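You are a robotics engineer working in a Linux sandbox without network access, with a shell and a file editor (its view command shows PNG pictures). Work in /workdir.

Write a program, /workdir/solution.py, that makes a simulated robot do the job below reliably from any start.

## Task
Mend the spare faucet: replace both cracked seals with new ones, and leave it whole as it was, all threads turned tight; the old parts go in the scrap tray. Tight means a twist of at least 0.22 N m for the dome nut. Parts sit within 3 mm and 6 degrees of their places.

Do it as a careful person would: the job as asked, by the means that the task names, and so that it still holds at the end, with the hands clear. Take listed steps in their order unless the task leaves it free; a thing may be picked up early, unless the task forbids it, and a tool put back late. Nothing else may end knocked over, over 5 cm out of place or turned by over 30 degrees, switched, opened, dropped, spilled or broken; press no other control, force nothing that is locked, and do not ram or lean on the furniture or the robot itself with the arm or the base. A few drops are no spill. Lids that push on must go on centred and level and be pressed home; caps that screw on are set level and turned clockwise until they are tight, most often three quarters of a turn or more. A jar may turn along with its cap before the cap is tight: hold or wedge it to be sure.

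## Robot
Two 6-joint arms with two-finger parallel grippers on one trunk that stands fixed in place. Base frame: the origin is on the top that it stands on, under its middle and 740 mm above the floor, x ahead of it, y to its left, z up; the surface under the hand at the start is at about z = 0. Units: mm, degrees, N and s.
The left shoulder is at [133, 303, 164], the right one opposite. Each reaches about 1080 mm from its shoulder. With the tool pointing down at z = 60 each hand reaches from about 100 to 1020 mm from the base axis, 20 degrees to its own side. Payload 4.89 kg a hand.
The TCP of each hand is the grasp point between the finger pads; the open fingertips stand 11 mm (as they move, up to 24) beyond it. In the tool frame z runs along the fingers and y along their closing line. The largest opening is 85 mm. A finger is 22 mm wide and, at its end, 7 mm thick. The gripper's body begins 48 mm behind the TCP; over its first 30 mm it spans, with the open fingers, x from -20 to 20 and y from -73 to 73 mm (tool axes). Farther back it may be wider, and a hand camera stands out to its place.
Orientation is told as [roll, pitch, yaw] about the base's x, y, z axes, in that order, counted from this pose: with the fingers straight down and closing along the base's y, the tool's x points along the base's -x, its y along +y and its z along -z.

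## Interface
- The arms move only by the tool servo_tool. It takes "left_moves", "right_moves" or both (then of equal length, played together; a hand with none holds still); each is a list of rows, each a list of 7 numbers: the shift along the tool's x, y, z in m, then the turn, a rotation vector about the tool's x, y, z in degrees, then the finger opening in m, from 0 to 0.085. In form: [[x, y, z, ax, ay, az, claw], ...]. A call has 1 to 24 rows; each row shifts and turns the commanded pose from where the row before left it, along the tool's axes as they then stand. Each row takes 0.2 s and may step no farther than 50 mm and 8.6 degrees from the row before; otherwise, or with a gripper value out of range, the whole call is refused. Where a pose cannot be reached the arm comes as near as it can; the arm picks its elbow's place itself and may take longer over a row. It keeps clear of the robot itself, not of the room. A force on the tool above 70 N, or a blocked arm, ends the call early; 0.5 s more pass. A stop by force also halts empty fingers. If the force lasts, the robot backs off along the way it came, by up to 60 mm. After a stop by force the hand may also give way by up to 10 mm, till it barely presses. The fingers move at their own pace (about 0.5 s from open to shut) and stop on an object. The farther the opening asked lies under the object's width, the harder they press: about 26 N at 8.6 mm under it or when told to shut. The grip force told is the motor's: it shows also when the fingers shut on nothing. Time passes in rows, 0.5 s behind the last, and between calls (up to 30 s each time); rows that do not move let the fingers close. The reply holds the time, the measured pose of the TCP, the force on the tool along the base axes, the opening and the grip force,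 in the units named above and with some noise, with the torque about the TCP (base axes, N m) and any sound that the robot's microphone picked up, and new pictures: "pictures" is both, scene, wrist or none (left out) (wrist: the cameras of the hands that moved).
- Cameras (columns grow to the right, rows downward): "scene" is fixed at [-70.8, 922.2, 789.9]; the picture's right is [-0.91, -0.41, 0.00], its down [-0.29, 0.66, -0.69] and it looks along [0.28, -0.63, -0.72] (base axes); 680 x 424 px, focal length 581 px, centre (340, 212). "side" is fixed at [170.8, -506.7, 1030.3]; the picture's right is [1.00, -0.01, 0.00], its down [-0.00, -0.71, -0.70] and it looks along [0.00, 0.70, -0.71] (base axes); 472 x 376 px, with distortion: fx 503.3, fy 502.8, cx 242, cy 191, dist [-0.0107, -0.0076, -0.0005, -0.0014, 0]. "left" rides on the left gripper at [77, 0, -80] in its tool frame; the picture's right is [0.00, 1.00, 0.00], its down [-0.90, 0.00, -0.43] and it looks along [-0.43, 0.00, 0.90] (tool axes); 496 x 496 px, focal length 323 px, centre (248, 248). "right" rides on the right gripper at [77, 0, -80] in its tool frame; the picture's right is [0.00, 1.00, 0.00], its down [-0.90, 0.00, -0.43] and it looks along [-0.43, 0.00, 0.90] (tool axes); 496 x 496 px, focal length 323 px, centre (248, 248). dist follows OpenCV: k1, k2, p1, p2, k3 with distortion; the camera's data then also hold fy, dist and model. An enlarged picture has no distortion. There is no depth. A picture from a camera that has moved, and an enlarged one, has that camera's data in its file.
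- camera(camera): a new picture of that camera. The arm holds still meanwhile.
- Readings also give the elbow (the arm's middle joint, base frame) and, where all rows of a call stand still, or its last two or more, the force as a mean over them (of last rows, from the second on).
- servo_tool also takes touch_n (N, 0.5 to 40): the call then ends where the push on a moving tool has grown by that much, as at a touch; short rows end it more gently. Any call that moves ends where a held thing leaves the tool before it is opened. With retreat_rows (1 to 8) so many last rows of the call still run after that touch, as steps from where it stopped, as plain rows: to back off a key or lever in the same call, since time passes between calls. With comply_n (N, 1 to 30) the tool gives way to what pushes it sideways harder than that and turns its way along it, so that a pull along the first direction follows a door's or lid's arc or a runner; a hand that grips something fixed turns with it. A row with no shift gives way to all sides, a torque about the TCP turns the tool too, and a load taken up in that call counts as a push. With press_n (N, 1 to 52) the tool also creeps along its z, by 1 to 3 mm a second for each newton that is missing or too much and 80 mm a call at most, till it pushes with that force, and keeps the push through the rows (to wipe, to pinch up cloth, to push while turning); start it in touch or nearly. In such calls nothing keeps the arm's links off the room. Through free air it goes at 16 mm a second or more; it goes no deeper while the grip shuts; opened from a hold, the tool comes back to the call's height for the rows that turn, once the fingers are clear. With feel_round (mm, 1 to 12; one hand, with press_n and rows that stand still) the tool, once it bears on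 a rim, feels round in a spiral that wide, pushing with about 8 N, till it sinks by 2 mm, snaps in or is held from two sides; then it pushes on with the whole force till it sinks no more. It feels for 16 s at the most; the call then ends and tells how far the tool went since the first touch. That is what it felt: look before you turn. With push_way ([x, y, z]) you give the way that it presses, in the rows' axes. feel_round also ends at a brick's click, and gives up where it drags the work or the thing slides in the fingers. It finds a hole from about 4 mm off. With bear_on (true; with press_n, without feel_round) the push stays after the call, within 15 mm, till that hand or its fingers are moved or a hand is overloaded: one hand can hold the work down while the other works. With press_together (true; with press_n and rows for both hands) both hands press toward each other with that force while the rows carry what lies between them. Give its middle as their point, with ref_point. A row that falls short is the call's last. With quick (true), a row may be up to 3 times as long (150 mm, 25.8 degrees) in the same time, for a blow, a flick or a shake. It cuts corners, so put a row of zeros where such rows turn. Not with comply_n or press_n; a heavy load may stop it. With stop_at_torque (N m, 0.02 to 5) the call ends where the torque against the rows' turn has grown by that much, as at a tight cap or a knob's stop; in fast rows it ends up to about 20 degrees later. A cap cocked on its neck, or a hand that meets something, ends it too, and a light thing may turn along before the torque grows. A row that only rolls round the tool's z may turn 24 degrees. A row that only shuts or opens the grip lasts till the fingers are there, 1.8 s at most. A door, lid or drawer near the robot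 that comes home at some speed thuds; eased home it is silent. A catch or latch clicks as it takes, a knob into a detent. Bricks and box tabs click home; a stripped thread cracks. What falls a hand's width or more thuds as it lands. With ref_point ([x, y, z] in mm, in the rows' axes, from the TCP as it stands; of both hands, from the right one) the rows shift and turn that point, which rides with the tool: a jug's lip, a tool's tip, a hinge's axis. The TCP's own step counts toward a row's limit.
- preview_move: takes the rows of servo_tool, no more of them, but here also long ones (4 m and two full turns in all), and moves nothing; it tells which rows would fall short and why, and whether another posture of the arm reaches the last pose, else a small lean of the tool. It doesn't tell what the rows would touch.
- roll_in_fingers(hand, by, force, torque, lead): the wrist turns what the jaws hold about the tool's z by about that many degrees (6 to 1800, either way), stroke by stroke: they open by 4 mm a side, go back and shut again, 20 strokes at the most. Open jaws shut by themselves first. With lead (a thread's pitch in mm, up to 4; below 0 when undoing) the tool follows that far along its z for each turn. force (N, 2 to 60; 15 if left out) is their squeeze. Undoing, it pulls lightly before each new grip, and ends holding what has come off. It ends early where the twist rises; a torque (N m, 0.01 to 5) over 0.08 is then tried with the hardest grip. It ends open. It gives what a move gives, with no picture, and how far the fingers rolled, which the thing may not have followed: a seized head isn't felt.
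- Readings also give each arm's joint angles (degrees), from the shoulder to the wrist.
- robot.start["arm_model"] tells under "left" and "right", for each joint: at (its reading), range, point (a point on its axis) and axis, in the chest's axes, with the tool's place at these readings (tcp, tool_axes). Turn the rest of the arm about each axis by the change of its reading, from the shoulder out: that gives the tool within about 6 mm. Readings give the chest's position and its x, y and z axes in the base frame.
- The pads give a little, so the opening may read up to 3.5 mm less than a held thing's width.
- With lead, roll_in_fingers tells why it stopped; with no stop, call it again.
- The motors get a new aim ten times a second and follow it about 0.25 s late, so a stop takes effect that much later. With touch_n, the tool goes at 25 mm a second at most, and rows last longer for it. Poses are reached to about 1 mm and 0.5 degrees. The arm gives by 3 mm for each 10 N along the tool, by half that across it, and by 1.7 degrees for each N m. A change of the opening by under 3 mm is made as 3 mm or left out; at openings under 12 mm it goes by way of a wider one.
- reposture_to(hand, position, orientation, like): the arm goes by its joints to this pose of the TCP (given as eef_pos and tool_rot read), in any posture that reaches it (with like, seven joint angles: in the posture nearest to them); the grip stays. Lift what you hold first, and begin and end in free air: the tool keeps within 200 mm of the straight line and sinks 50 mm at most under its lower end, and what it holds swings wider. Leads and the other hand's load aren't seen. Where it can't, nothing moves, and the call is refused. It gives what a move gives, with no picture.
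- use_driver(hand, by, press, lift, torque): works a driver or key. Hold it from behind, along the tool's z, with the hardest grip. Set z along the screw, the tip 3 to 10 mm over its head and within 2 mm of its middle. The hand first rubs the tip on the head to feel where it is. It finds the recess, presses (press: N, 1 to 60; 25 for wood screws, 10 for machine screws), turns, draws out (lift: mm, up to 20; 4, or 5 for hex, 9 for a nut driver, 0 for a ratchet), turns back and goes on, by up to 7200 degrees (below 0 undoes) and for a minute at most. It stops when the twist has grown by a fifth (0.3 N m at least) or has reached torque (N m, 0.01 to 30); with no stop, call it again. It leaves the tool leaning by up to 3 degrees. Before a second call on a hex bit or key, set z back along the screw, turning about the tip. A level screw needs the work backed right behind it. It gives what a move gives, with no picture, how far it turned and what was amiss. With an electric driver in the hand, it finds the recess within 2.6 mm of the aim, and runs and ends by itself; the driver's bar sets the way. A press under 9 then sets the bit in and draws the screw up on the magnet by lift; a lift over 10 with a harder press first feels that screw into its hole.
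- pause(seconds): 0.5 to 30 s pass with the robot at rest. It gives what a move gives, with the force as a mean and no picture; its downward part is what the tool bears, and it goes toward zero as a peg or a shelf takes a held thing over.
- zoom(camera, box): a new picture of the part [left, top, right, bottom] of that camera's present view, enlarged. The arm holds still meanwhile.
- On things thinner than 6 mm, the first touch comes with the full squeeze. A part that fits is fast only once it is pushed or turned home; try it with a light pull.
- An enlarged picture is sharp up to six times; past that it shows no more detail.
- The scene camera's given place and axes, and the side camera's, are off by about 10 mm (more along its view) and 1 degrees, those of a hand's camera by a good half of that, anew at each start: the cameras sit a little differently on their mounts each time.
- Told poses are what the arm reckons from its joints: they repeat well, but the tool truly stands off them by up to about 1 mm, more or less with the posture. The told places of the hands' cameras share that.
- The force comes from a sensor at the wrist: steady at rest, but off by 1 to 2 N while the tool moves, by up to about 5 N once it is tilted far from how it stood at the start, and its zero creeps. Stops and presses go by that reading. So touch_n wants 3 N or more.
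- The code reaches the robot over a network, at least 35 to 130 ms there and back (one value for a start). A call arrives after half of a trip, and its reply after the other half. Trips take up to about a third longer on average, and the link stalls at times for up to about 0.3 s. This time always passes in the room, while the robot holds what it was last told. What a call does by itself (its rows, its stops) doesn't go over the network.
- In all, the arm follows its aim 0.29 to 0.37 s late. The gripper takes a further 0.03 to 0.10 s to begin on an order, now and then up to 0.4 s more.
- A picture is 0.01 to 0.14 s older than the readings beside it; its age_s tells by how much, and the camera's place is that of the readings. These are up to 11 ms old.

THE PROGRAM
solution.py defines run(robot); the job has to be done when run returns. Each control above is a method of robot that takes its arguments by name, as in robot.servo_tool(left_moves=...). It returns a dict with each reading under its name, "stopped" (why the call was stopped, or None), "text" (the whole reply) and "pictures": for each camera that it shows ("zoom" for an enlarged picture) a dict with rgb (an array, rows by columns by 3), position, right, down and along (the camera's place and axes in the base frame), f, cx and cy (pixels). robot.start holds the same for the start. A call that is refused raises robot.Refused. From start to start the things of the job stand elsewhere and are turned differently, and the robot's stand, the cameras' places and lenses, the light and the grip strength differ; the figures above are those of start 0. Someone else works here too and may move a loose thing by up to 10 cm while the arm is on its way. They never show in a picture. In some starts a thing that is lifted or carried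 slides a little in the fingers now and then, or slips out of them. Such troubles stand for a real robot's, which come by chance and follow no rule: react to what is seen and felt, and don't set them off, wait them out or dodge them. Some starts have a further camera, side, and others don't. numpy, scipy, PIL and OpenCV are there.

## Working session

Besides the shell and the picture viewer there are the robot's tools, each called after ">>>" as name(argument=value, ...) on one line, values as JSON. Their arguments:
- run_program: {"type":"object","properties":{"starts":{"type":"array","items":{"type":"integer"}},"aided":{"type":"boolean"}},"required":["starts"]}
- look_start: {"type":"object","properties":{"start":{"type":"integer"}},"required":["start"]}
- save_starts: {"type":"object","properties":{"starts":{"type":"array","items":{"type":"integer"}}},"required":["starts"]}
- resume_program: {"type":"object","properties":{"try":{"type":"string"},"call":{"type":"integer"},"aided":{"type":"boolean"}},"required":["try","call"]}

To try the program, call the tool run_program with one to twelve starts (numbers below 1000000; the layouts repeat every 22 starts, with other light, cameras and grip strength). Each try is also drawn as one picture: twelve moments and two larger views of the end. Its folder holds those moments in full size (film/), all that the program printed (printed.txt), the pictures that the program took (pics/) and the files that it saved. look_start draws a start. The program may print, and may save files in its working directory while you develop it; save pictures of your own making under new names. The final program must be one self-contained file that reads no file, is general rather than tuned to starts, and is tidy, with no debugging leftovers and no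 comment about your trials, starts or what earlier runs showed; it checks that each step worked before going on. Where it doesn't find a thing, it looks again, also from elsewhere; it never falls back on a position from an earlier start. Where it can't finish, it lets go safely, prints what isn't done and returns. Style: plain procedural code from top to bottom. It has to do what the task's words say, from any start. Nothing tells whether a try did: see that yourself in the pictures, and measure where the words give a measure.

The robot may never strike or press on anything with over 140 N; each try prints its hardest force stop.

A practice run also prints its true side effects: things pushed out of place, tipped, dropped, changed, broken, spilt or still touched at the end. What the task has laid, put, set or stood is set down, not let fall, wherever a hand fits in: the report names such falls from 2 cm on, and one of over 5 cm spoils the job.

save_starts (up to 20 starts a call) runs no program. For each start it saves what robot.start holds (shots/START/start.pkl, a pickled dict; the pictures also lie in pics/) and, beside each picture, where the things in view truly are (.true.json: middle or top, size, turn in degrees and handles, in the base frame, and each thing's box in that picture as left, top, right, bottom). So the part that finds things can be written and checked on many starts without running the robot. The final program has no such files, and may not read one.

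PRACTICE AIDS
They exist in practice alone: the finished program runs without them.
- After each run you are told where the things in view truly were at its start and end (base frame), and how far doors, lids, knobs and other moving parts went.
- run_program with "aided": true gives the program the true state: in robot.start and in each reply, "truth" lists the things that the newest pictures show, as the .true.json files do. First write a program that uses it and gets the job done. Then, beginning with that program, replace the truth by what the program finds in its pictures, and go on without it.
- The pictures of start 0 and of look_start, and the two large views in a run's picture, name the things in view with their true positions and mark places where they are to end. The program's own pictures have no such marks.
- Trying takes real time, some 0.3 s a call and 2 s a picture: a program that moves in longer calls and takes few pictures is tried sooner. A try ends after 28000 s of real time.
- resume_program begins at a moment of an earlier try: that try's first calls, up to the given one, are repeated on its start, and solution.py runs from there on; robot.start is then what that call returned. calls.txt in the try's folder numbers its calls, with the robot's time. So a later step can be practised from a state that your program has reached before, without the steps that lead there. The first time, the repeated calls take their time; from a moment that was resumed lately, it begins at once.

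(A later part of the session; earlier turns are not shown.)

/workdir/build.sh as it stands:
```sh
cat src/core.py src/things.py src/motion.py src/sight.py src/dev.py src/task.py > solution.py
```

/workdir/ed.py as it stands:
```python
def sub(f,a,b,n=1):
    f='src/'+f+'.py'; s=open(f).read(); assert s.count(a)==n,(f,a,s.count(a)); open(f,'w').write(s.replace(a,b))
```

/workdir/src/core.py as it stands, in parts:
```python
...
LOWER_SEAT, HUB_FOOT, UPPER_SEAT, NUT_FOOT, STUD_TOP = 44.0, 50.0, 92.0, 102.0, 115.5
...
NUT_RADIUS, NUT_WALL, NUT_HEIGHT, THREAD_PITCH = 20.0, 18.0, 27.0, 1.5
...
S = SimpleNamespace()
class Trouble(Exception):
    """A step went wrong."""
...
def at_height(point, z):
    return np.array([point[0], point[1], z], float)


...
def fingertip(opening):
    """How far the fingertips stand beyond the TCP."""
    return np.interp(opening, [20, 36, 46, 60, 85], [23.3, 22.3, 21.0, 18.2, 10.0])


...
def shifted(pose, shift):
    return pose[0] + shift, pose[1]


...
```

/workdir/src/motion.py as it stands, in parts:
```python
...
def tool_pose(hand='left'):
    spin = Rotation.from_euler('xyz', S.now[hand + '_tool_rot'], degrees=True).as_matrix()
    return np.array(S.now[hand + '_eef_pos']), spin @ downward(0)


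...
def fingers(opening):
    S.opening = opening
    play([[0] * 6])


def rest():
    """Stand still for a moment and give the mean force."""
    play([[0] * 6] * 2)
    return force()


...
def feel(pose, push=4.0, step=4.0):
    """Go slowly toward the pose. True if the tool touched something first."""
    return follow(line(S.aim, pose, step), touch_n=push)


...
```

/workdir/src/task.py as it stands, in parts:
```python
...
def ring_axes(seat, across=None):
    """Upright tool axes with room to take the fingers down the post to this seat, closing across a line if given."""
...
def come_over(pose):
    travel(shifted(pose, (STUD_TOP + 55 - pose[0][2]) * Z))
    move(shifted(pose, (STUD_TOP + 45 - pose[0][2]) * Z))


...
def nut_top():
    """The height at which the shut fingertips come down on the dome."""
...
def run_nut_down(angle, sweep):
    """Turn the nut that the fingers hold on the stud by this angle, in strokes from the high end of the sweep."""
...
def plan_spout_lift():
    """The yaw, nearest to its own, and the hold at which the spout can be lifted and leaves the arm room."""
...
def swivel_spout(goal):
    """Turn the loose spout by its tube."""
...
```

```bash
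cd /workdir; sed -n 1,400p src/task.py
```

```text
# ---------------------------------------------------------------- carrying and setting down

def hold_on(name, tilt=0, flip=0, lean=0, reach=17, point=None):
    """The tool's pose in a thing's frame: astride its grip point, tilted about its x axis and leaned along it."""
    kind = KINDS[name]
    axes = turn(Y, -kind.slope) @ turn(X, tilt) @ turn(Y, lean) @ downward(flip)
    return (kind.grip if point is None else point) - reach * axes[:, 2], axes


def usual_hold(name):
    return S.spout_hold if name == 'spout' else (23.5 * Z, downward(0))


def load_of(name, hold=None):
    """A thing in the fingers: its shape in the tool's frame, and the roll and hold with which it is set down."""
    hold = hold or usual_hold(name)
    return SimpleNamespace(name=name, shape=placed(KINDS[name].shape, *inverse(hold)), roll=0, hold=hold)


def lift_load(load, step=15):
    """Lift what the fingers have closed on."""
    S.load = load
    S.room.pop(load.name, None)
    del S.places[load.name][-1:]
    check_load()
    rise(50, step)
    check_load()


def release():
    width, S.load = S.now['left_gripper_width'], None
    fingers(width + 5)
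    fingers(width + 13)


def lay_down(pose, slack):
    """Set the load down where it touches, not more than the slack above the pose, and draw the open hand off it."""
    travel(shifted(pose, 50 * Z))
    move(shifted(pose, 24 * Z), 20)
    touched = feel(shifted(pose, 8 * Z), 4, 4) or feel(shifted(pose, -8 * Z), 3, 2)
    if tool_pose()[0][2] > pose[0][2] + 4:
        touched = feel(shifted(pose, -8 * Z), 9, 2)
    check_load()
    log('laid at', tool_pose()[0][2] - pose[0][2])  # DEV
    if not touched or tool_pose()[0][2] > pose[0][2] + slack:
        raise Trouble(f'the {S.load.name} did not come to rest')
    name = S.load.name
    release()
    if 'seal' in name:
        fingers(44)
    back_off(50)


def park():
    """Set the load down on bare table near the faucet, where the hand has room to take it up again."""
    def room(option):
        frame = lying(load.name, *option, load.roll)
        body = placed(KINDS[load.name].shape, *frame) + [0, 0, 0, 22]
        apart = gap(body, things) - 10
        if apart < MARGIN or not bare_table(body):
            return -1
        poses = within(frame, load.hold), within(lying(load.name, *option), usual_hold(load.name))
        return min(apart, *(clearance(shifted(pose, up * Z), 54) + spare
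                            for pose, spare in zip(poses, (30 * (load.hold[1][2, 2] > -0.9), 0)) for up in (0, 60)))
    load, yaws = S.load, yaws_from_here(30)
    things = np.vstack(list(S.room.values()) + [[[*place, 35]] for place in S.places['new seal']])
    spot, yaw = roomiest([(S.post + reach * heading(way), yaw) for reach in range(140, 400, 30)
                          for way in range(105, -106, -15) for yaw in yaws], room, 45)
    log('park', load.name, spot, yaw)  # DEV
    S.bare[np.linalg.norm(TABLE_CELLS - spot, axis=1) < 25] = False
    lay_down(within(lying(load.name, spot, yaw, load.roll), load.hold), 24)
    note_loose(load.name, spot, yaw, load.roll)


def come_astride(pose):
    """From some way back, bring the open fingers down both sides of a thing."""
    move(drawn_back(pose, 32))
    if feel(pose, 5, 5) and np.linalg.norm(tool_pose()[0] - pose[0]) > 4:
        raise Trouble('the fingers came down on something')


def roll_over(name, fit):
    """Take up a thing that has fallen over, and set it down almost a quarter turn nearer to upright."""
    def pose_for(option):
        return within(lying(name, fit.origin, option[0], fit.roll), hold_on(name, tilt - fit.roll, option[1]))
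    kind, lie = KINDS[name], KINDS[name].lies[fit.roll]
    tilt, short = np.sign(fit.roll) * np.array([lie.tilt, 12])
    yaws = yaws_from_here() if (name, fit.roll) == ('nut', 180) else [fit.yaw]
    option = roomiest(product(yaws, kind.flips), lambda option: min(
        clearance(drawn_back(pose_for(option), back), kind.opening, (name,)) for back in (0, 60)))
    fingers(kind.opening)
    travel(drawn_back(pose_for(option), 60))
    come_astride(pose_for(option))
    fingers(kind.squeeze)
    load = load_of(name, hold_on(name, tilt - fit.roll, option[1]))
    load.roll, load.hold = lie.onto, hold_on(name, tilt - fit.roll + short, option[1])
    lift_load(load)
    park()


def find_upright(name, wanted=lambda fit: True):
    for _ in range(5):
        fit = find(name, wanted)
        if fit.roll == 0:
            return fit
        roll_over(name, fit)
    raise Trouble(f'the {name} does not stay upright')


def table_grip(point, height, opening, ignore=(), leans=(0,), reach=0.0):
    """A pose with room for the hand, in which the point 'reach' beyond the TCP is at this height over the place."""
    def room(pose):
        return min(clearance(shifted(pose, up * Z), opening, ignore) for up in (0, 50, 80))
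    for lean in leans:
        axes = [downward(yaw, sign * lean) for yaw in yaws_from_here() for sign in ((1, -1) if lean else (1,))]
        poses = [(at_height(point, height) - reach * frame[:, 2], frame) for frame in axes]
        if lean == leans[-1] or max(map(room, poses)) > MARGIN:
            return roomiest(poses, room, 4 * MARGIN)


def get_clear():
    """After a mishap, set down what is held and take the open hand out of the way."""
    for _ in range(3):
        with suppress(Trouble, S.robot.Refused):
            check_load()
            if S.load:
                rise(max(0, STUD_TOP + 70 - S.aim[0][2]), 8)
                park()
    with suppress(Trouble, S.robot.Refused):
        if S.load:
            S.places[S.load.name].append(at_height(S.aim[0], 0))
            feel((at_height(S.aim[0], 15), S.aim[1]), 4, 5)
    with suppress(Trouble, S.robot.Refused):
        if S.now['left_gripper_force'] > 1.5 or S.load:
            release()
        if S.aim[0][2] < 200:
            back_off(50)


# ---------------------------------------------------------------- at the post

def axis_grip(height, yaw, lean=0.0):
    """The pose with the fingertips at this height and the pads, 8 mm from their ends, on the post's axis."""
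    axes = downward(yaw, lean)
    return at_height(S.post, height + 8) - (fingertip(40) - 8) * axes[:, 2], axes


def ring_axes(seat, across=None):
    """Upright tool axes with room to take the fingers down the post to this seat, closing across a line if given."""
    def room(axes):
        return min(clearance((at_height(S.post, height), axes), 46, ('post', 'faucet'))
                   for height in (seat + 21, seat + 50, STUD_TOP + 50))
    options = [downward(yaw) for yaw in yaws_from_here()]
    if across is not None:
        options.sort(key=lambda axes: abs(axes[:, 1] @ across))
    outward = np.cross(Z, heading(bearing(S.post - S.shoulder)))
    return roomiest([turn(outward, lean) @ axes for lean in (0, 2, 4) for axes in options], room, 14)


def come_over(pose):
    travel(shifted(pose, (STUD_TOP + 55 - pose[0][2]) * Z))
    move(shifted(pose, (STUD_TOP + 45 - pose[0][2]) * Z))


def come_round(pose):
    """Bring the open fingers down round the post."""
    come_over(pose)
    if feel(pose, 8, 5):
        raise Trouble('the fingers did not pass down the post')


def leave_post():
    move((at_height(S.aim[0], STUD_TOP + 55), S.aim[1]))


def feel_stack(seat, push=4.0):
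    """The height at which the fingertips, straddling the post, come down on what lies round it."""
    fingers(29)
    feel((at_height(S.post, seat - 5 + fingertip(29)), S.aim[1]), push, 4)
    height = tool_pose()[0][2] - fingertip(29)
    log('stack', height)  # DEV
    rise(5)
    return height


def stack_height(seat):
    """How high the parts on the post reach, where that is not below the seat."""
    come_over((S.post, ring_axes(seat)))
    height = feel_stack(seat)
    leave_post()
    return height


def grip_fixed(least, most):
    """Grip something that is fixed, and give way to it along the closing line."""
    free = rest()
    fingers(0)
    for _ in range(4):
        push = (rest() - free) @ S.aim[1][:, 1]
        if abs(push) < 1.5:
            break
        play([[0, np.clip(push / 7, -3, 3) / 1000, 0, 0, 0, 0]])
    if not holds(least, most):
        raise Trouble('the fingers found no hold on the faucet')


def centre_on_stud():
    """Touch the stud from four sides with what hangs round it, and end midway."""
    point, axes = tool_pose()
    for way in (heading(tool_yaw() + 90), heading(tool_yaw())):
        ends = []
        for side in (1, -1):
            feel((point + side * 7 * way, axes), 3, 1)
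            ends.append((tool_pose()[0] - point) @ way)
        log('probe', ends)  # DEV
        point = point + np.mean(ends) * way
        move((point, axes), 2)


def slide_home(height):
    """Take what hangs round the post down it till the tool is at this height. True if it got there."""
    for push in (5, 6, 9, 12):
        feel((at_height(S.aim[0], height - 3), S.aim[1]), push, 3.5)
        log('slid to', tool_pose()[0][2] - height)  # DEV
        if tool_pose()[0][2] < height + 3.5:
            return True
        rise(3)
        centre_on_stud()
    return False


# ---------------------------------------------------------------- the nut

def grip_nut():
    """Grip the nut on its thread, and learn from that where the post is."""
    grip_fixed(37, 43)
    across = at_height(S.aim[1][:, 1], 0)
    S.post = S.post + (tool_pose()[0] - S.post) @ across * across
    log('post', S.post)  # DEV


def leaned_sweep():
    """The least lean of the tool that lets it turn the nut with the spout at home, and the yaws of that stroke."""
    best = 0, 0, 0
    for lean in (0, 12, -12, 20, -20, 26, -26, 32, -32, 38, -38):
        low, high = clear_sweep(lambda yaw: min(
            clearance(shifted(axis_grip(NUT_FOOT, yaw, lean), up * Z), 54, ('post',)) for up in (0, 50)))
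        if high - low > best[2] - best[1]:
            best = lean, low, high
        if high - low >= 60:
            break
    lean, low, high = best
    if high - low < 20:
        raise Trouble('there is no room to turn the nut')
    spare = max(0, high - low - 60) / 2
    return lean, low + spare, high - spare


def swing(angle, pitch=0.0, step=3.0, **options):
    """Turn the tool about the post's axis, anticlockwise from above, and follow a thread of that pitch."""
    angles = np.linspace(0, angle, int(abs(angle) / step) + 2)[1:]
    return follow([swung(S.aim, S.post, part, pitch * part / 360) for part in angles], **options)


def twist_on_post():
    """The twist about the post's axis that the tool bears."""
    push = rest()
    return S.now['left_torque'][2] + np.cross(tool_pose()[0] - S.post, push)[2] / 1000


def loosen_nut():
    """Ease the nut till the spout can swivel under it."""
    lean, low, high = leaned_sweep()
    log('loosen', lean, low, high)  # DEV
    fingers(62)
    turned = 0
    come_round(axis_grip(NUT_FOOT, low, lean))
    for _ in range(8):
        grip_nut()
        swing(high - low, THREAD_PITCH)
        twists = [abs(twist_on_post()) for _ in range(3)]
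        log('twist', twists)  # DEV
        turned += high - low
        fingers(54)
        if turned >= 100 and max(twists) < 0.2:
            return leave_post()
        swing(low - high, step=8)
    raise Trouble('the nut does not come loose')


def nut_sweep():
    """The range of yaws in which the upright hand can turn the nut."""
    low, high = clear_sweep(lambda yaw: clearance(axis_grip(NUT_FOOT + 1, yaw), 54, ('post',)))
    spare = max(0, high - low - 216) / 2
    if high - low < 40:
        raise Trouble('there is no room to turn the nut')
    return low + spare, high - spare


def wind_to(yaw, sweep, height):
    """Open the fingers round the nut and roll them to a new yaw within the sweep."""
    fingers(54)
    middle = np.mean(sweep)
    roll(wrap(tool_yaw() - middle) + middle - yaw)
    move(axis_grip(height, yaw))


def unscrew_nut():
    low, high = sweep = nut_sweep()
    height = NUT_FOOT + 0.5
    fingers(60)
    come_round(axis_grip(height, low + min(90, high - low)))
    grip_nut()
    for _ in range(int(2000 / (high - low))):
        wind_to(low, sweep, height)
        grip_nut()
        roll(low - high, THREAD_PITCH)
        height += THREAD_PITCH * (high - low) / 360
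        if not feel(shifted(S.aim, 4 * Z), 5, 1):
            return lift_load(load_of('nut'), 8)
    raise Trouble('the nut does not come off')


def nut_top():
    """The height at which the shut fingertips come down on the dome."""
    pose = at_height(S.post, NUT_FOOT + NUT_HEIGHT + fingertip(0)), ring_axes(UPPER_SEAT)
    come_over(shifted(pose, 0 * Z))
    fingers(12)
    feel(shifted(pose, -6 * Z), 4, 1.5)
    height = tool_pose()[0][2] - fingertip(0) + (rest()[2] - 0) * 0
    log('nut top', height, force())  # DEV
    leave_post()
    return height


def take_nut_off():
    if S.failures and stack_height(UPPER_SEAT) < STUD_TOP:
        return find('nut')
    unscrew_nut()
    park()


def fetch_nut():
    """Take the nut from the table, with a first grip across the second to bring it to the middle of the pads."""
    def room(yaws):
        return min(clearance((at_height(fit.origin, height), downward(yaw)), 60, ('nut',))
                   for yaw in np.linspace(*yaws, 5) for height in (23.5, 85))
    fit = find_upright('nut')
    first, second = roomiest([(yaw, yaw + way) for way in (90, -90, 60, -60, 0) for yaw in yaws_from_here()], room)
    pose = within(lying('nut', fit.origin, first), usual_hold('nut'))
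    fingers(60)
    travel(drawn_back(pose, 60))
    check_still_there('nut', fit)
    come_astride(pose)
    fingers(36)
    fingers(60)
    roll(first - second)
    fingers(25)
    lift_load(load_of('nut'))


def run_nut_down(angle, sweep):
    """Turn the nut that the fingers hold on the stud by this angle, in strokes from the high end of the sweep."""
    low, high = sweep
    while angle > 0:
        stuck = roll(min(angle, high - low), press_n=4, stop_at_torque=0.2)
        log('stroke', tool_pose()[0], S.now['left_torque'], force(), bool(S.now['stopped']))  # DEV
        angle = 0 if stuck else angle - (high - low)
        if angle > 0:
            wind_to(high, sweep, max(tool_pose()[0][2] - fingertip(40), NUT_FOOT + 0.5))
            fingers(0)
    fingers(54)
    leave_post()


def put_nut_on():
    """Run the nut down to about where it was eased to, so that the spout can still swivel."""
    if S.failures and stack_height(UPPER_SEAT) > STUD_TOP:
        take_nut_off()
    fetch_nut()
    sweep = nut_sweep()
    pose = axis_grip(NUT_FOOT + 0.5, sweep[1])
    travel(shifted(pose, 40 * Z))
    move(shifted(pose, 18 * Z))
    feel(pose, 4, 1.5)
    log('nut met the stud at', tool_pose()[0] - pose[0])  # DEV
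    check_load()
    if tool_pose()[0][2] > pose[0][2] + 10:
        raise Trouble('the nut does not go over the stud')
    S.load, proud = None, 4.0
    for _ in range(4):
        run_nut_down(360 * proud / THREAD_PITCH, sweep)
        proud = nut_top() - S.eased_top
        if proud < 0.5:
            return
        fingers(54)
        come_round(shifted(pose, proud * Z))
        grip_nut()
```

```bash
cd /workdir; sed -n 400,800p src/task.py
```

```text
        grip_nut()
    raise Trouble('the nut does not run down its thread')


def tighten_nut():
    """Turn the nut in strokes till it has withstood the twist asked for three times."""
    lean, low, high = leaned_sweep()
    fingers(54)
    come_round(axis_grip(NUT_FOOT, high, lean))
    firm = 0
    for _ in range(int(1000 / (high - low))):
        grip_nut()
        resisted = swing(low - high, stop_at_torque=TIGHTEN_TO)
        left = wrap(tool_yaw() - low)
        log('tighten', resisted, left, force())  # DEV
        if resisted:
            swing(-left)
        firm += resisted
        log('  then', [twist_on_post() for _ in range(3)])  # DEV
        fingers(54)
        if firm == 3:
            return leave_post()
        swing(high - low, step=8)
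        move(axis_grip(NUT_FOOT, high, lean))
    raise Trouble('the nut does not get tight')


# ---------------------------------------------------------------- the spout

def plan_spout_lift():
    """The yaw, nearest to its own, and the hold at which the spout can be lifted and leaves the arm room."""
    def room(option):
        note_spout(option[0])
        over = np.sort([clearance(axis_grip(UPPER_SEAT, yaw), 54, ('post', 'spout')) for yaw in range(0, 360, 30)])
        del S.room['spout']
        return min(over[6], *(clearance(within(spout_on_post(HUB_FOOT + up), option[1]), 40, ('post', 'faucet'),
                                        load_of('spout', option[1]).shape) for up in (0, 45, 90)))
    now = S.spout_yaw
    try:
        return roomiest([(S.home + side * offset, hold_on('spout', lean=lean, reach=9)) for lean in (TUBE_SLOPE, 13)
                         for offset in range(0, 100, 6) for side in (1, -1)], room, 16)
    finally:
        note_spout(now)


def swivel_grip(yaw, tilt, flip):
    """The pose in which the fingers straddle the outer half of the tube, tilted about it."""
    return within((at_height(S.post, HUB_FOOT), turn(Z, yaw)), hold_on('spout', tilt, flip, 0, 10, TUBE_MIDDLE))


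def swivel_way(goal):
    """Poses of the fingers round the tube from the spout's present yaw to the goal."""
    now = S.spout_yaw
    yaws = np.linspace(now, now + wrap(goal - now), int(abs(wrap(goal - now)) / 3) + 2)

    def way(first, last, flip):
        return [swivel_grip(yaw, tilt, flip) for yaw, tilt in zip(yaws, np.linspace(first, last, len(yaws)))]

    def room(option):
        poses, least = way(*option), []
        for index, back in [(0, 50), (-1, 50), (-1, 0)] + [(index, 0) for index in range(0, len(poses), 3)]:
            note_spout(yaws[index])
            least.append(clearance(drawn_back(poses[index], back), 38, ('spout',)))
        note_spout(now)
        return min(least)
    tilts = range(-48, 49, 8)
    options = [(first, last, flip) for first in tilts for last in tilts for flip in (0, 180)
               if abs(first - last) <= abs(yaws[-1] - now)]
    option = roomiest(sorted(options, key=lambda option: abs(option[0]) + abs(option[1])), room, 16)
    log('swivel', now, goal, option, room(option))  # DEV
    return way(*option)


def held_yaw():
    """The yaw of the spout whose tube lies between the pads."""
    point, axes = tool_pose()
    centre = point + 10 * axes[:, 2] - at_height(S.post, HUB_FOOT)
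    return bearing(centre + axes[:, 2] * (TUBE_MIDDLE[2] - centre[2]) / axes[2, 2])


def look_at_spout():
    measure_spout([look_at(S.post + 70 * Z, 300, yaw, tilt) for yaw, tilt in ((0, 15), (-90, 15), (180, -15))])


def straddle_tube(pose):
    fingers(38)
    travel(drawn_back(pose, 50))
    come_astride(pose)


def feel_spout():
    """The exact yaw of the spout, felt while the nut holds it."""
    if S.failures:
        look_at_spout()
    straddle_tube(swivel_way(S.spout_yaw)[0])
    grip_fixed(17, 25)
    note_spout(held_yaw())
    log('felt', S.spout_yaw)  # DEV
    fingers(38)
    back_off(50)
    return S.spout_yaw


def swivel_spout(goal):
    """Turn the loose spout by its tube."""
    if S.failures:
        look_at_spout()
    way = swivel_way(goal)
    straddle_tube(way[0])
    fingers(24)
    del S.room['spout']
    try:
        stuck = follow(way[1:], touch_n=20)
        fingers(18)
    finally:
        note_spout(held_yaw())
    log('swivelled', S.spout_yaw, force())  # DEV
    if stuck or not holds(17, 25):
        raise Trouble('the spout does not swivel')
    fingers(38)
    back_off(50)


def take_spout_off():
    if S.failures:
        if stack_height(UPPER_SEAT) < UPPER_SEAT - 3:
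            return find('spout')
        look_at_spout()
    pose = within(spout_on_post(dip=SPOUT_SAG), S.spout_hold)
    fingers(44)
    travel(drawn_back(pose, 70))
    come_astride(pose)
    fingers(0)
    if not holds(*KINDS['spout'].widths):
        raise Trouble('the fingers found no hold on the spout')
    del S.room['spout']
    S.load = load_of('spout')
    move(within(spout_on_post(HUB_FOOT + 1.5), S.spout_hold), 1)
    if feel(within(spout_on_post(STUD_TOP + 5), S.spout_hold), 15, 4):
        check_load()
        raise Trouble('the spout sticks on the post')
    rise(25)
    check_load()
    park()


def fetch_spout():
    """Take the spout with the hold that suits the post. Where there is no room for that, first lay it elsewhere."""
    def room(hold):
        return min(clearance(drawn_back(within(frame, hold), back), 54, ('spout',)) for back in (0, 70))
    others = [hold_on('spout', 0, flip, lean, 9) for lean in (10, 35, -10) for flip in (0, 180)]
    for _ in range(3):
        fit = find_upright('spout')
        frame = lying('spout', fit.origin, fit.yaw)
        hold = roomiest([S.spout_hold] + others, room, MARGIN)
        fingers(54)
        travel(drawn_back(within(frame, hold), 70))
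        check_still_there('spout', fit)
        come_astride(within(frame, hold))
        fingers(0)
        lift_load(load_of('spout', hold), 10)
        if hold is S.spout_hold:
            return
        park()
    raise Trouble('the spout cannot be taken the right way')


def put_spout_on():
    if S.failures and stack_height(UPPER_SEAT) > UPPER_SEAT - 3:
        take_spout_off()
    fetch_spout()
    over = within(spout_on_post(STUD_TOP + 6), S.spout_hold)
    travel(shifted(over, 25 * Z))
    move(over, 15)
    move(over)
    if feel(shifted(over, -19 * Z), 3, 1.5):
        raise Trouble('the hub missed the post')
    centre_on_stud()
    if not slide_home(HUB_FOOT + S.spout_hold[0][2]):
        raise Trouble('the spout does not go home')
    check_load()
    S.load = None
    note_spout(S.spout_yaw)
    fingers(44)
    back_off(75)


# ---------------------------------------------------------------- the seals

def pick_ring(name, wanted=lambda fit: True):
    """Take a seal from the table by its outside."""
    fit = find_upright(name, wanted)
    pose = table_grip(fit.origin, 5, 48, (), (0, 15, 25, 35, 45), fingertip(30) - 5)
    pose = shifted(pose, 11 * np.hypot(*pose[1][:2, 2]) * Z)
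    fingers(48)
    travel(shifted(pose, 75 * Z))
    check_still_there(name, fit)
    move(shifted(pose, 18 * Z), 25)
    if feel(shifted(pose, -6 * Z), 3, 2) and tool_pose()[0][2] > pose[0][2] + 4:
        raise Trouble('the fingers did not pass the seal')
    log('table at', tool_pose()[0][2] - pose[0][2], 'lean', np.degrees(np.arccos(-pose[1][2, 2])))  # DEV
    rise(2.8)
    fingers(22.5)
    lift_load(load_of(name, within(inverse(lying(name, fit.origin, tool_yaw())), S.aim)), 20)


def pick_ring_upright(name, wanted=lambda fit: True):
    """A seal that only a leaning hand can reach is first carried to where there is more room."""
    for _ in range(3):
        pick_ring(name, wanted)
        if S.load.hold[1][2, 2] < -0.99:
            return
        park()
    raise Trouble(f'the {name} cannot be taken from above')


def in_tray(tray, point):
    return np.all(np.abs((point - tray.origin) @ turn(Z, tray.yaw))[:2] < TRAY_HALF - 14)


def find_tray():
    """The tray, with the places of the old seals in it."""
    tray = find('tray')
    tray.seals = [fit.origin for fit in sightings('old seal', tray.views, tray.origin, 60) if in_tray(tray, fit.origin)]
    log('in tray', tray.seals)  # DEV
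    return tray


def lay_in_tray(tray):
    """Set the seal down in the tray, beside what lies there and away from the arm's base."""
    spots = [tray.origin + turn(Z, tray.yaw) @ [x, y, 0] for x in (-23, 23) for y in (-6, 6)]
    spot = max(spots, key=lambda spot: (min([40] + [flat_distance(spot, seal) for seal in tray.seals]),
                                        flat_distance(spot, S.shoulder)))
    pose = table_grip(spot, TRAY_FLOOR + RING_HEIGHT / 2, 44, ('tray',), (0, 12, 22, 32, 42), fingertip(18) - 1)
    log('tray lean', np.degrees(np.arccos(-pose[1][2, 2])))  # DEV
    S.places['old seal'] = [spot]
    lay_down(shifted(pose, 20 * np.hypot(*pose[1][:2, 2]) * Z), 8)


def pull_old_seal(seat):
    """Pull the cracked seal off the post and carry it to the tray."""
    foot = stack_height(seat) - RING_HEIGHT if S.failures else seat
    if foot < seat - RING_HEIGHT / 2:
        return
    tray, axes = find_tray(), ring_axes(seat)
    fingers(46)
    come_round((at_height(S.post, max(foot, seat) + 0.3 + fingertip(36)), axes))
    fingers(0)
    if not holds(32, 39):
        raise Trouble('the fingers found no seal on the post')
    S.load = load_of('old seal')
    move((at_height(S.post, STUD_TOP + 12), axes), 8)
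    follow(line(S.aim, (at_height(S.post, STUD_TOP + 32), axes), 3))
    leave_post()
    check_load()
    lay_in_tray(tray)


def gather_old_seals(count):
    """Make sure that so many old seals lie in the tray, and fetch any that has got elsewhere."""
    for _ in range(count + 1):
        tray = find_tray()
        if len(tray.seals) >= count:
            return
        pick_ring_upright('old seal', lambda fit: not in_tray(tray, fit.origin))
        lay_in_tray(tray)
    raise Trouble('an old seal is not in the tray')


def slip_seal_on(seat):
    """Let the squeezed seal round itself on the stud, and take it down to its seat."""
    over = at_height(S.post, STUD_TOP + fingertip(22) + 5), ring_axes(seat)
    travel(shifted(over, 35 * Z))
    move(over, 18)
    check_load()
    S.load = None
    for opening, depth in ((22.5, 14), (26.5, 17), (30, 20)):
        S.opening = opening
        feel(shifted(over, -depth * Z), 20, 2.5)
        log('wedge', S.now['left_gripper_width'], S.now['left_gripper_force'], force(), bool(S.now['stopped']))  # DEV
        if S.now['left_gripper_width'] > 32:
            break
    return push_seal_down(seat)


def push_seal_down(seat):
    """Slide the seal between the fingers down the post, and tell how high its top then stands."""
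    fingers(30.5)
    if holds(32, 39):
        slide_home(seat + fingertip(36) + 2)
    log('let go at', tool_pose()[0][2] - fingertip(36) - seat, S.now['left_gripper_width'])  # DEV
    fingers(46)
    rise(16)
    top = feel_stack(seat, 8)
    fingers(50)
    leave_post()
    return top


def fit_new_seal(seat):
    top = stack_height(seat) if S.failures else seat
    if top < seat + RING_HEIGHT / 2:
        pick_ring_upright('new seal')
        top = slip_seal_on(seat)
    for _ in range(5):
        if top < seat + RING_HEIGHT / 2:
            S.places['new seal'].append(S.post)
            raise Trouble('the new seal missed the post')
        if top < seat + RING_HEIGHT + 2.5:
            return
        fingers(50)
        come_round((at_height(S.post, top - RING_HEIGHT + fingertip(36)), ring_axes(seat, S.aim[1][:, 1])))
        top = push_seal_down(seat)
    raise Trouble('the new seal does not go home')


# ---------------------------------------------------------------- the job

def note_spout_home():
    S.home = feel_spout()


def swing_spout_aside():
    """The spout at home bars the arm's way over the post, so it is swivelled aside under the eased nut."""
    yaw, S.spout_hold = plan_spout_lift()
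    swivel_spout(yaw)
    S.eased_top = nut_top()


def close_faucet():
    """Swivel the spout back to where it was, and tighten the nut on it."""
    if S.failures:
        look_at_spout()
        loosen_nut()
    swivel_spout(S.home + 1)
    tighten_nut()
    if abs(wrap(feel_spout() - S.home)) > 3.5:
        raise Trouble('the spout turned with the nut')


JOB = (('get the arms ready', unfold_left_arm), ('look over the table', survey), ('find the scrap tray', find_tray),
       ('note where the spout points', note_spout_home), ('ease the dome nut', loosen_nut),
       ('swivel the spout aside', swing_spout_aside), ('take the dome nut off', take_nut_off),
       ('pull the upper cracked seal', lambda: pull_old_seal(UPPER_SEAT)), ('scrap it', lambda: gather_old_seals(1)),
       ('take the spout off', take_spout_off),
       ('pull the lower cracked seal', lambda: pull_old_seal(LOWER_SEAT)), ('scrap it', lambda: gather_old_seals(2)),
       ('fit the lower new seal', lambda: fit_new_seal(LOWER_SEAT)), ('put the spout on', put_spout_on),
       ('fit the upper new seal', lambda: fit_new_seal(UPPER_SEAT)), ('put the dome nut on', put_nut_on),
       ('tighten the dome nut', close_faucet), ('check the scrap tray', lambda: gather_old_seals(2)))


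def attempt(name, step):
    """Do a step, and begin it anew after a mishap. True if it worked."""
    for failures in range(5):
        S.failures = failures
        log('==', name, failures, S.now['time_s'])  # DEV
        try:
            step()
            return True
        except (Trouble, S.robot.Refused) as trouble:
            print(f'Trying to {name}: {trouble}')
            log('TROUBLE', trouble, tool_pose()[0])  # DEV
            get_clear()
    return False


def run(robot):
    S.robot, S.now, S.opening, S.load = robot, robot.start, 85.0, None
    S.room, S.places, S.views = {}, defaultdict(list), []
    S.mount_error, S.bare = np.zeros(6), np.zeros(len(TABLE_CELLS), bool)
    S.shoulder = np.add(robot.start['chest position'], robot.start['arm_model']['left']['point'][0])
    S.aim = tool_pose()
    note_mast()
    park_right_arm()
    for index, (name, step) in enumerate(JOB):
        if not attempt(name, step):
            print('Not done:', '; '.join(name for name, _ in JOB[index:]))
            return
    print('The faucet is mended.')
```

```bash
cd /workdir; cat lab.py ed.py lg.sh tl.sh last.sh src/exp0.py src/exp1.py; ls runs | tail -15
```

```text
import pickle, sys, glob, json, time, os
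from PIL import Image
for f in ('core','things','motion','sight','task'): exec(open(f'src/{f}.py').read())
np.set_printoptions(precision=1, suppress=True, linewidth=200)
def log(*a): pass
def trace(o): pass
def named(T, name): return [t for t in T if t['name'] == name]
def cen(t): return np.array(t.get('centre',t.get('top')),float)
def run_dir(k): return sorted(glob.glob(f'runs/{k}*'))
def load(run, which=None):
    K=pickle.load(open(f'{run}/views.pkl','rb')); S.mount_error=K[-1]['mount']; S.shoulder=np.array([60,420,164.1]); S.room=K[-1]['room']
    F=[f for f in sorted(glob.glob(f'{run}/pics/*_left.png'), key=lambda f:int(os.path.basename(f).split('_')[0])) if not f.endswith('/000_left.png')]
    F=F[-len(K):] if len(F)>len(K) else F
    V=[]
    for i,(k,f) in enumerate(zip(K,F)):
        k['file']=f
        if which is None or i in which:
            k['picture']['rgb']=np.array(Image.open(f).convert('RGB')); V.append(view_of(k['picture'],k['pose'],k['opening']))
        else: V.append(None)
    return K,V
def image(v): return np.clip(np.exp(v.light)-20,0,255).astype(np.uint8)[...,::-1].copy()
def draw(v,outline,origin,yaw,im=None,col=(0,255,0)):
    if im is None: im=image(v)
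    o=turned(outline,turn(Z,yaw),origin); px,sc=project(v,o[:,:3]); w=project(v,o[:,:3]+o[:,3:6])[0]-px; w/=abs(w); px=px+1j*w*sc*o[:,6]
    for p in px:
        if abs(p)<2000: cv2.circle(im,(int(round(p.real)),int(round(p.imag))),1,col,-1)
    return im
def sheet(ims,out,cols=4,size=None):
    ims=[cv2.resize(i,(size,size),interpolation=cv2.INTER_AREA if size<i.shape[0] else cv2.INTER_CUBIC) if size else i for i in ims]
    ims+= [np.zeros_like(ims[0])]*(-len(ims)%cols)
    cv2.imwrite(out,np.vstack([np.hstack(ims[i:i+cols]) for i in range(0,len(ims),cols)]))
def crop(im,p,r):
    big=cv2.copyMakeBorder(im,600,600,600,600,cv2.BORDER_CONSTANT); x,y=int(np.clip(p.real,-300,800))+600,int(np.clip(p.imag,-300,800))+600
    return big[y-r:y+r,x-r:x+r].copy()
def why(pose, opening, ignore=(), load=None):
    joints = joints_for(pose)
    if joints is None: return 'noIK'
    near, arm = arm_shape(joints)
    fingers, hand = (placed(shape, *pose) for shape in hand_shape(opening))
    moving = np.vstack([fingers, hand] + ([] if load is None else [placed(load, *pose)]))
    d={'self':gap(moving, near) - 24,'table':(hand[:, 2] - hand[:, 3]).min()}
    for name, shape in S.room.items():
        for part,b in (('shoulder',arm[:2]),('upper',arm[2:13]),('far',arm[13:])): d[name+'/'+part]=gap(b,shape)
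        if name not in ignore: d[name+'/hand']=gap(moving,shape)
    return [(k,round(v)) for k,v in sorted(d.items(),key=lambda kv:kv[1])[:3]], round(joints[0])
def stage(run,k=-1):
    K,V=load(run,()); S.room=dict(K[k]['room']); S.post=at_height(S.room['post'][0],0); S.failures=0; S.home=S.spout_yaw=-114.; S.load=None
    S.now={'left_eef_pos':[300,400,300],'left_tool_rot':[0,0,0]}; return K
def sub(f,a,b,n=1):
    f='src/'+f+'.py'; s=open(f).read(); assert s.count(a)==n,(f,a,s.count(a)); open(f,'w').write(s.replace(a,b))
# usage: lg.sh run from-pattern n : log lines after a pattern
grep '^#' runs/$1*/trace.txt | grep -v '# view\|# post\|# stroke' | sed 's/\.00//g; s/, /,/g' | grep -m1 -A${3:-30} -- "$2" | cut -c1-${4:-170}
# usage: tl.sh run pattern before after [nth]: raw trace round a pattern
f=$(ls runs/$1/trace.txt); n=$(grep -n -- "$2" $f | sed -n ${5:-1}p | cut -d: -f1); sed -n "$((n-$3)),$((n+$4))p" $f | sed 's/, /,/g; s/ T\[[^]]*\]//; s/ q[-0-9.]*//' | cut -c1-${W:-175}
# usage: last.sh [n] [k]: log lines of the k-th newest run
d=$(ls -d runs/* | sort | tail -${2:-1} | head -1); echo $d; grep '^#' $d/trace.txt | tail -${1:-60} | cut -c1-170


def resume(robot, run, k=-1):
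    K = pickle.load(open('/workdir/' + run + '/views.pkl', 'rb'))
    S.robot, S.now, S.load, S.room = robot, robot.start, None, dict(K[k]['room'])
    S.opening = robot.start['left_gripper_width']; S.places = defaultdict(list); S.views = []; S.failures = 0
    S.mount_error = K[k]['mount']; S.bare = np.ones(len(TABLE_CELLS), bool) & (TABLE_CELLS[:, 0] < 650) & (TABLE_CELLS[:, 1] < 880)
    S.shoulder = np.array([60, 420, 164.1]); S.post = at_height(S.room['post'][0], 0)
    S.aim = tool_pose(); S.home = -114.

def thing(name, near=None):
    T = named(S.robot.camera(camera='left')['truth'], name)
    if near is not None: T = sorted(T, key=lambda t: np.linalg.norm(np.subtract(t['centre'], near)))
    return T[0] if T else None
def run(robot):
    resume(robot, 'runs/056_start0'); S.room.pop('spout', None); fingers(54)
    p = np.array([425., 695, 17])
    for yaw, tilt, d in ((0, 0, 340), (60, 0, 250), (150, -15, 250), (-60, 15, 250)):
        look_at(p, d, yaw, tilt)
    print(named(KEPT[-1]['truth'], 'swivel spout'))
051_start28
051_start33
051_start36
051_start39
052_start39
053_start39
054_start39
055_start2
056_start0
056_start1
056_start3
056_start4
056_start5
056_start6
057_start0
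```

```bash
cd /workdir; cat > e1.py <<'EOF'
from ed import sub
sub('task','''    pose = at_height(S.post, NUT_FOOT + NUT_HEIGHT + fingertip(0)), ring_axes(UPPER_SEAT)
    come_over(shifted(pose, 0 * Z))
    fingers(12)
    feel(shifted(pose, -6 * Z), 4, 1.5)
    height = tool_pose()[0][2] - fingertip(0) + (rest()[2] - 0) * 0
''','''    pose = at_height(S.post, NUT_FOOT + NUT_HEIGHT + fingertip(0)), ring_axes(UPPER_SEAT)
    come_over(pose)
    fingers(0)
    if not feel(shifted(pose, -6 * Z), 4, 1):
        raise Trouble('the nut is not on the post')
    height = tool_pose()[0][2] - fingertip(0)
''')
sub('task','''    S.load, proud = None, 4.0
    for _ in range(4):
        run_nut_down(360 * proud / THREAD_PITCH, sweep)
        proud = nut_top() - S.eased_top
        if proud < 0.5:
            return
''','''    S.load, proud = None, 3.0
    for _ in range(4):
        run_nut_down(360 * (proud - 0.4) / THREAD_PITCH, sweep)
        proud = nut_top() - S.eased_top
        if proud < 0.9:
            return
''')
sub('task','''    yaw, S.spout_hold = plan_spout_lift()
    swivel_spout(yaw)
    S.eased_top = nut_top()
''','''    yaw, S.spout_hold = plan_spout_lift()
    swivel_spout(yaw)
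    S.eased_top = nut_top()
''')
EOF
python3 e1.py; sh build.sh; python3 -c "import solution"; grep -n "stroke" runs/056_start2/trace.txt runs/055_start2/trace.txt 2>/dev/null | head -20 | cut -c1-200
```

```text
runs/055_start2/trace.txt:481:# stroke [-0.3, 0.2, 5.5] [-0.12, -0.19, 0.04] [-0.5, 5.6, 1.9] False
runs/055_start2/trace.txt:487:# stroke [-0.2, -0.1, 6.3] [0.04, -0.14, 0.03] [-2.0, -2.2, 6.1] False
runs/055_start2/trace.txt:493:# stroke [-0.2, -0.5, 6.0] [-0.01, -0.13, 0.04] [-5.1, -2.7, 4.1] False
runs/055_start2/trace.txt:499:# stroke [-0.0, -0.0, 5.8] [-0.03, -0.22, 0.03] [-2.0, -0.5, 2.7] False
runs/055_start2/trace.txt:505:# stroke [0.1, -0.0, 5.0] [-0.02, -0.10, 0.05] [-5.3, -2.4, 4.4] False
runs/055_start2/trace.txt:511:# stroke [-0.1, -0.3, 3.5] [-0.12, 0.10, 0.04] [-1.4, -5.9, 4.2] False
runs/055_start2/trace.txt:517:# stroke [-0.1, -0.3, 2.1] [-0.18, 0.03, 0.04] [-4.3, -2.0, 4.0] False
runs/055_start2/trace.txt:523:# stroke [-0.3, 0.1, 1.5] [-0.20, -0.19, 0.05] [-2.1, 0.2, 3.4] False
runs/055_start2/trace.txt:529:# stroke [0.1, 0.2, 1.0] [0.01, -0.05, 0.15] [-1.9, -0.6, 3.2] False
runs/055_start2/trace.txt:535:# stroke [0.1, -0.1, -0.8] [-0.02, -0.05, -0.15] [0.9, 1.4, 1.1] True
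```

>>> run_program(starts=[1,3], aided=true)

```text
start 1: the program ran to its end; ended at 984 s after 518 calls; force stops 0; side effects: none; picture: runs/058_start1/film.png
truly, at the start (base frame, mm): seal middle [445.0, 573.0, 5.0], turned -29.0 degrees; swivel spout middle [226.0, 555.0, 89.0], turned -114.0 degrees; seal middle [226.0, 7.0, 5.0], turned 22.0 degrees; dome nut middle [255.0, 620.0, 115.0], turned -90.0 degrees; cracked seal middle [255.0, 620.0, 97.0], turned -90.0 degrees; fix scrap top [205.0, 379.0, 4.0], turned 96.0 degrees; vent cap middle [315.0, -75.0, 8.0], turned -90.0 degrees; spares block middle [250.0, 145.0, 10.0], turned -90.0 degrees; seedling pot middle [313.0, -155.0, 24.0], turned -90.0 degrees; seedling pot middle [240.0, -115.0, 24.0], turned -90.0 degrees; leaflet middle [503.0, 315.0, 133.0], turned -89.0 degrees; seedling pot middle [240.0, -195.0, 24.0], turned -90.0 degrees; seedling pot middle [313.0, -235.0, 24.0], turned -90.0 degrees; pot deck middle [435.0, -225.0, 13.0], turned -90.0 degrees
truly, at the end (base frame, mm): seal middle [256.0, 620.0, 97.0], turned -60.0 degrees; swivel spout middle [226.0, 555.0, 89.0], turned -114.0 degrees; seal middle [255.0, 620.0, 49.0], turned 1.0 degrees; dome nut middle [255.0, 620.0, 115.0], turned 160.0 degrees; cracked seal middle [207.0, 403.0, 9.0], turned -106.0 degrees; cracked seal middle [210.0, 354.0, 9.0], turned -150.0 degrees; fix scrap top [205.0, 379.0, 4.0], turned 96.0 degrees; scrap tray middle [205.0, 379.0, 11.0], turned 96.0 degrees; spares block middle [250.0, 145.0, 10.0], turned -90.0 degrees; leaflet middle [503.0, 315.0, 133.0], turned -89.0 degrees; leaflet middle [630.0, -400.0, 133.0], turned -90.0 degrees; seedling pot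 middle [313.0, -235.0, 24.0], turned -90.0 degrees; propagator trough middle [270.0, -440.0, 30.0], turned -90.0 degrees; seedling pot middle [240.0, -275.0, 24.0], turned -90.0 degrees; pot deck middle [435.0, -225.0, 13.0], turned -90.0 degrees
The faucet is mended.

start 3: the program ran to its end; ended at 202 s after 98 calls; force stops 0; side effects: none; picture: runs/058_start3/film.png
truly, at the start (base frame, mm): seal middle [342.0, 36.0, 5.0], turned -170.0 degrees; swivel spout middle [226.0, 455.0, 89.0], turned -114.0 degrees; seal middle [146.0, 144.0, 5.0], turned -133.0 degrees; dome nut middle [255.0, 520.0, 115.0], turned -90.0 degrees; fix scrap top [162.0, 296.0, 4.0], turned -8.0 degrees; leaflet middle [423.0, 327.0, 133.0], turned -94.0 degrees; vent cap middle [315.0, -175.0, 8.0], turned -90.0 degrees; spares block middle [250.0, 45.0, 10.0], turned -90.0 degrees; scrap tray middle [162.0, 296.0, 11.0], turned -8.0 degrees
truly, at the end (base frame, mm): seal middle [342.0, 36.0, 5.0], turned -170.0 degrees; swivel spout middle [228.0, 454.0, 88.0], turned -112.0 degrees; seal middle [146.0, 144.0, 5.0], turned -133.0 degrees; dome nut middle [255.0, 520.0, 116.0], turned 26.0 degrees; fix scrap top [162.0, 296.0, 4.0], turned -8.0 degrees; leaflet middle [423.0, 327.0, 133.0], turned -94.0 degrees; scrap tray middle [162.0, 296.0, 11.0], turned -8.0 degrees; seedling pot middle [313.0, -335.0, 24.0], turned -90.0 degrees; seedling pot middle [313.0, -255.0, 24.0], turned -90.0 degrees; pot deck middle [435.0, -325.0, 13.0], turned -90.0 degrees; seedling pot middle [240.0, -375.0, 24.0], turned -90.0 degrees; seedling pot middle [240.0, -295.0, 24.0], turned -90.0 degrees; leaflet middle [629.0, -500.0, 133.0], turned -90.0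 degrees
Trying to swivel the spout aside: there is no room for the hand
Trying to swivel the spout aside: there is no room for the hand
Trying to swivel the spout aside: there is no room for the hand
Trying to swivel the spout aside: there is no room for the hand
Trying to swivel the spout aside: there is no room for the hand
Not done: swivel the spout aside; take the dome nut off; pull the upper cracked seal; scrap it; take the spout off; pull the lower cracked seal; scrap it; fit the lower new seal; put the spout on; fit the upper new seal; put the dome nut on; tighten the dome nut; check the scrap tray
```

```bash
cd /workdir; sh lg.sh 058_start1 "== ease" 14; sh lg.sh 058_start1 "== put the dome" 40;  grep '# stroke' runs/058_start1/trace.txt | cut -c1-120; echo; sh lg.sh 058_start3 "leaflet" 30
```

```text
# == ease the dome nut 0 94.70
# loosen 0 45 105
# twist [0.04,0.04,0]
# twist [0.04,0.03,0.04]
# == swivel the spout aside 0 135.30
# swivel -113.87 -83.87 [-16,0,180] 16.21
# swivelled -83.71 [-1.3,1.1,-0.4]
# nut top 130.20 [-0.1,0.0,0.5]
# == take the dome nut off 0 158.70
# park nut [428.6,719.9,0.0] -180
# laid at -0.70
# == pull the upper cracked seal 0 263.40
#   sight tray [[[207,379],276,0,0.73,1,0],[[206,379],276,0,0.73,1,0],[[206,379],276,0,0.73,1,0]]
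#   sight tray [[[206,378],276,0,0.68,1,0],[[206,378],276,0,0.68,1,0],[[206,378],276,0,0.68,1,0]]
# located tray [205.7,378.1,0.0] 276.12 0 0.68 [TRUE,[205,379,4],96,None]
# == put the dome nut on 0 695.10
#   sight nut [[[242,611],0,0,0.46,1,1],[[240,606],131,90,0.45,1,1],[[433,725],0,0,0.40,1,0]]
#   sight nut [[[428,722],0,0,0.36,1,0],[[428,722],0,0,0.36,1,0],[[428,731],39,90,0.29,1,0]]
# located nut [428.1,722.4,0.0] 0 0 0.36 [TRUE,[430,720,14],28,0]
# again nut [2.5,-1.8,0.0] 0.50 1
# nut met the stud at [-0.3,-0.0,5.6]
# nut top 131.50 [-0.4,0.1,1.0]
# nut top 130.70 [-0.3,-0.1,1.2]
# == tighten the dome nut 0 804.10
# swivel -83.71 -112.87 [-8,-8,180] 15.66
# swivelled -113.20 [0.1,2.1,0.5]
# tighten False -0.10 [-3.4,-2.9,1.7]
#   then [0.01,-0.02,-0.04]
# tighten False 0 [-1.3,-0.3,0.9]
#   then [-0.03,-0.05,-0.01]
# tighten False -0.10 [1.7,3.0,0.3]
#   then [0.02,0.02,0.01]
# tighten False 0 [2.9,-0.1,0.5]
#   then [-0.04,-0.13,0.08]
# tighten True 47.10 [0.0,1.5,0.5]
#   then [0.41,0.34,0.31]
# tighten True 37 [-1.3,0.8,0.7]
#   then [0.38,0.33,0.31]
# tighten True 59.20 [-0.3,1.0,0.6]
#   then [0.01,0.22,-0.11]
# swivel -113.20 -113.20 [-16,-16,180] 20.87
# felt -113.60
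# == check the scrap tray 0 974.60
#   sight tray [[[206,379],275,0,0.73,1,0],[[206,379],96,0,0.73,1,0],[[206,379],96,0,0.73,1,0]]
#   sight tray [[[206,379],275,0,0.71,1,0],[[206,379],275,0,0.71,1,0],[[206,379],275,0,0.71,1,0]]
# located tray [206.1,378.6,0.0] 275.39 0 0.71 [TRUE,[205,379,4],96,None]
#   sight old seal [[[210,354],0,0,0.53,1,0],[[206,404],0,0,0.51,1,0],[[237,333],0,0,0.21,0,0]]
# in tray [[209.7,354.0,0.0],[206.3,404.2,0.0]]
# stroke [255.1, 619.9, 129.0] [-0.05, -0.05, 0.04] [-0.9, -0.2, 3.9] False
# stroke [255.1, 620.1, 127.2] [-0.11, -0.04, 0.04] [-3.1, 2.9, 2.8] False
# stroke [254.8, 620.0, 127.1] [0.31, 0.05, 0.01] [-3.8, -0.9, 5.2] False
# stroke [254.9, 620.1, 124.5] [0.06, -0.11, 0.03] [-3.4, -2.9, 4.4] False
# stroke [255.6, 620.0, 123.7] [-0.21, 0.00, -0.04] [-3.0, -3.4, 1.6] False

# leaflet [424.0,325.7,0.0] -94.24 0.34 0.46
# faucet 19 [-2.0,5.9,8.2,0.4,-0.3,0.4,256.2,418.7,76.3,256.6,618.9,76.4]
# spout -114 5.08 12
#   sight tray [[[386,478],266,0,0.62,0,1],[[261,594],90,0,0.50,0,1],[[261,594],270,0,0.50,0,1]]
#   sight tray [[[162,305],357,0,0.73,1,0],[[162,305],177,0,0.73,1,0],[[161,304],175,0,0.73,1,0]]
#   sight tray [[[262,445],88,0,0.52,0,1],[[431,372],77,0,0.50,0,1],[[425,250],265,0,0.47,0,1]]
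#   sight tray [[[260,461],271,0,0.52,0,1],[[260,461],91,0,0.52,0,1],[[263,454],277,0,0.46,0,1]]
#   sight tray [[[164,298],172,0,0.86,1,0],[[164,298],352,0,0.86,1,0],[[164,298],172,0,0.86,1,0]]
#   sight tray [[[162,295],351,0,0.78,1,0],[[162,295],171,0,0.78,1,0],[[162,295],351,0,0.78,1,0]]
#   sight tray [[[161,298],171,0,0.78,1,0],[[161,298],351,0,0.78,1,0],[[161,298],351,0,0.78,1,0]]
#   sight new seal [[[247,640],0,0,0.32,0,1],[[255,415],0,0,0.31,0,1],[[531,480],0,0,0.30,0,0]]
#   sight new seal [[[556,344],0,0,0.44,1,0],[[447,446],0,0,0.36,0,1],[[539,413],0,0,0.29,0,0]]
#   sight new seal [[[251,491],0,0,0.44,0,1],[[486,201],0,0,0.42,0,0],[[471,408],0,0,0.40,0,1]]
#   sight new seal [[[208,330],0,0,0.28,0,0],[[255,512],0,0,0.28,0,1],[[229,438],0,0,0.26,0,1]]
#   sight new seal [[[342,35],0,0,0.81,1,0],[[146,143],0,0,0.80,1,0],[[117,277],0,0,0.33,0,0]]
#   sight new seal [[[146,143],0,0,0.80,1,0],[[341,34],0,0,0.76,1,0],[[318,-269],0,0,0.52,0,1]]
#   sight new seal [[[145,144],0,0,0.81,1,0],[[-130,-60],0,0,0.43,1,1],[[383,152],0,0,0.36,0,1]]
# places {tray: [[164.0,298.5,0.0]],new seal: [[342.2,35.3,0.0],[145.3,143.7,0.0]]}
# == find the scrap tray 0 56.70
#   sight tray [[[160,293],172,0,0.73,1,0],[[160,293],172,0,0.73,1,0],[[160,293],172,0,0.73,1,0]]
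#   sight tray [[[163,297],351,0,0.74,1,0],[[163,297],351,0,0.74,1,0],[[163,297],171,0,0.74,1,0]]
# located tray [162.9,297.1,0.0] 351.42 0 0.74 [TRUE,[162,296,4],-8,None]
#   sight old seal [[[218,328],0,0,0.22,0,0],[[116,273],0,0,0.21,0,0],[[205,260],0,0,0.19,0,0]]
# in tray []
# == note where the spout points 0 84.80
# swivel -114 -114 [-32,-32,0] 20.63
# felt -114.01
# == ease the dome nut 0 105.40
# loosen 26 -80 -20
# twist [0,0.03,0.08]
# twist [0.03,0.02,0.01]
```

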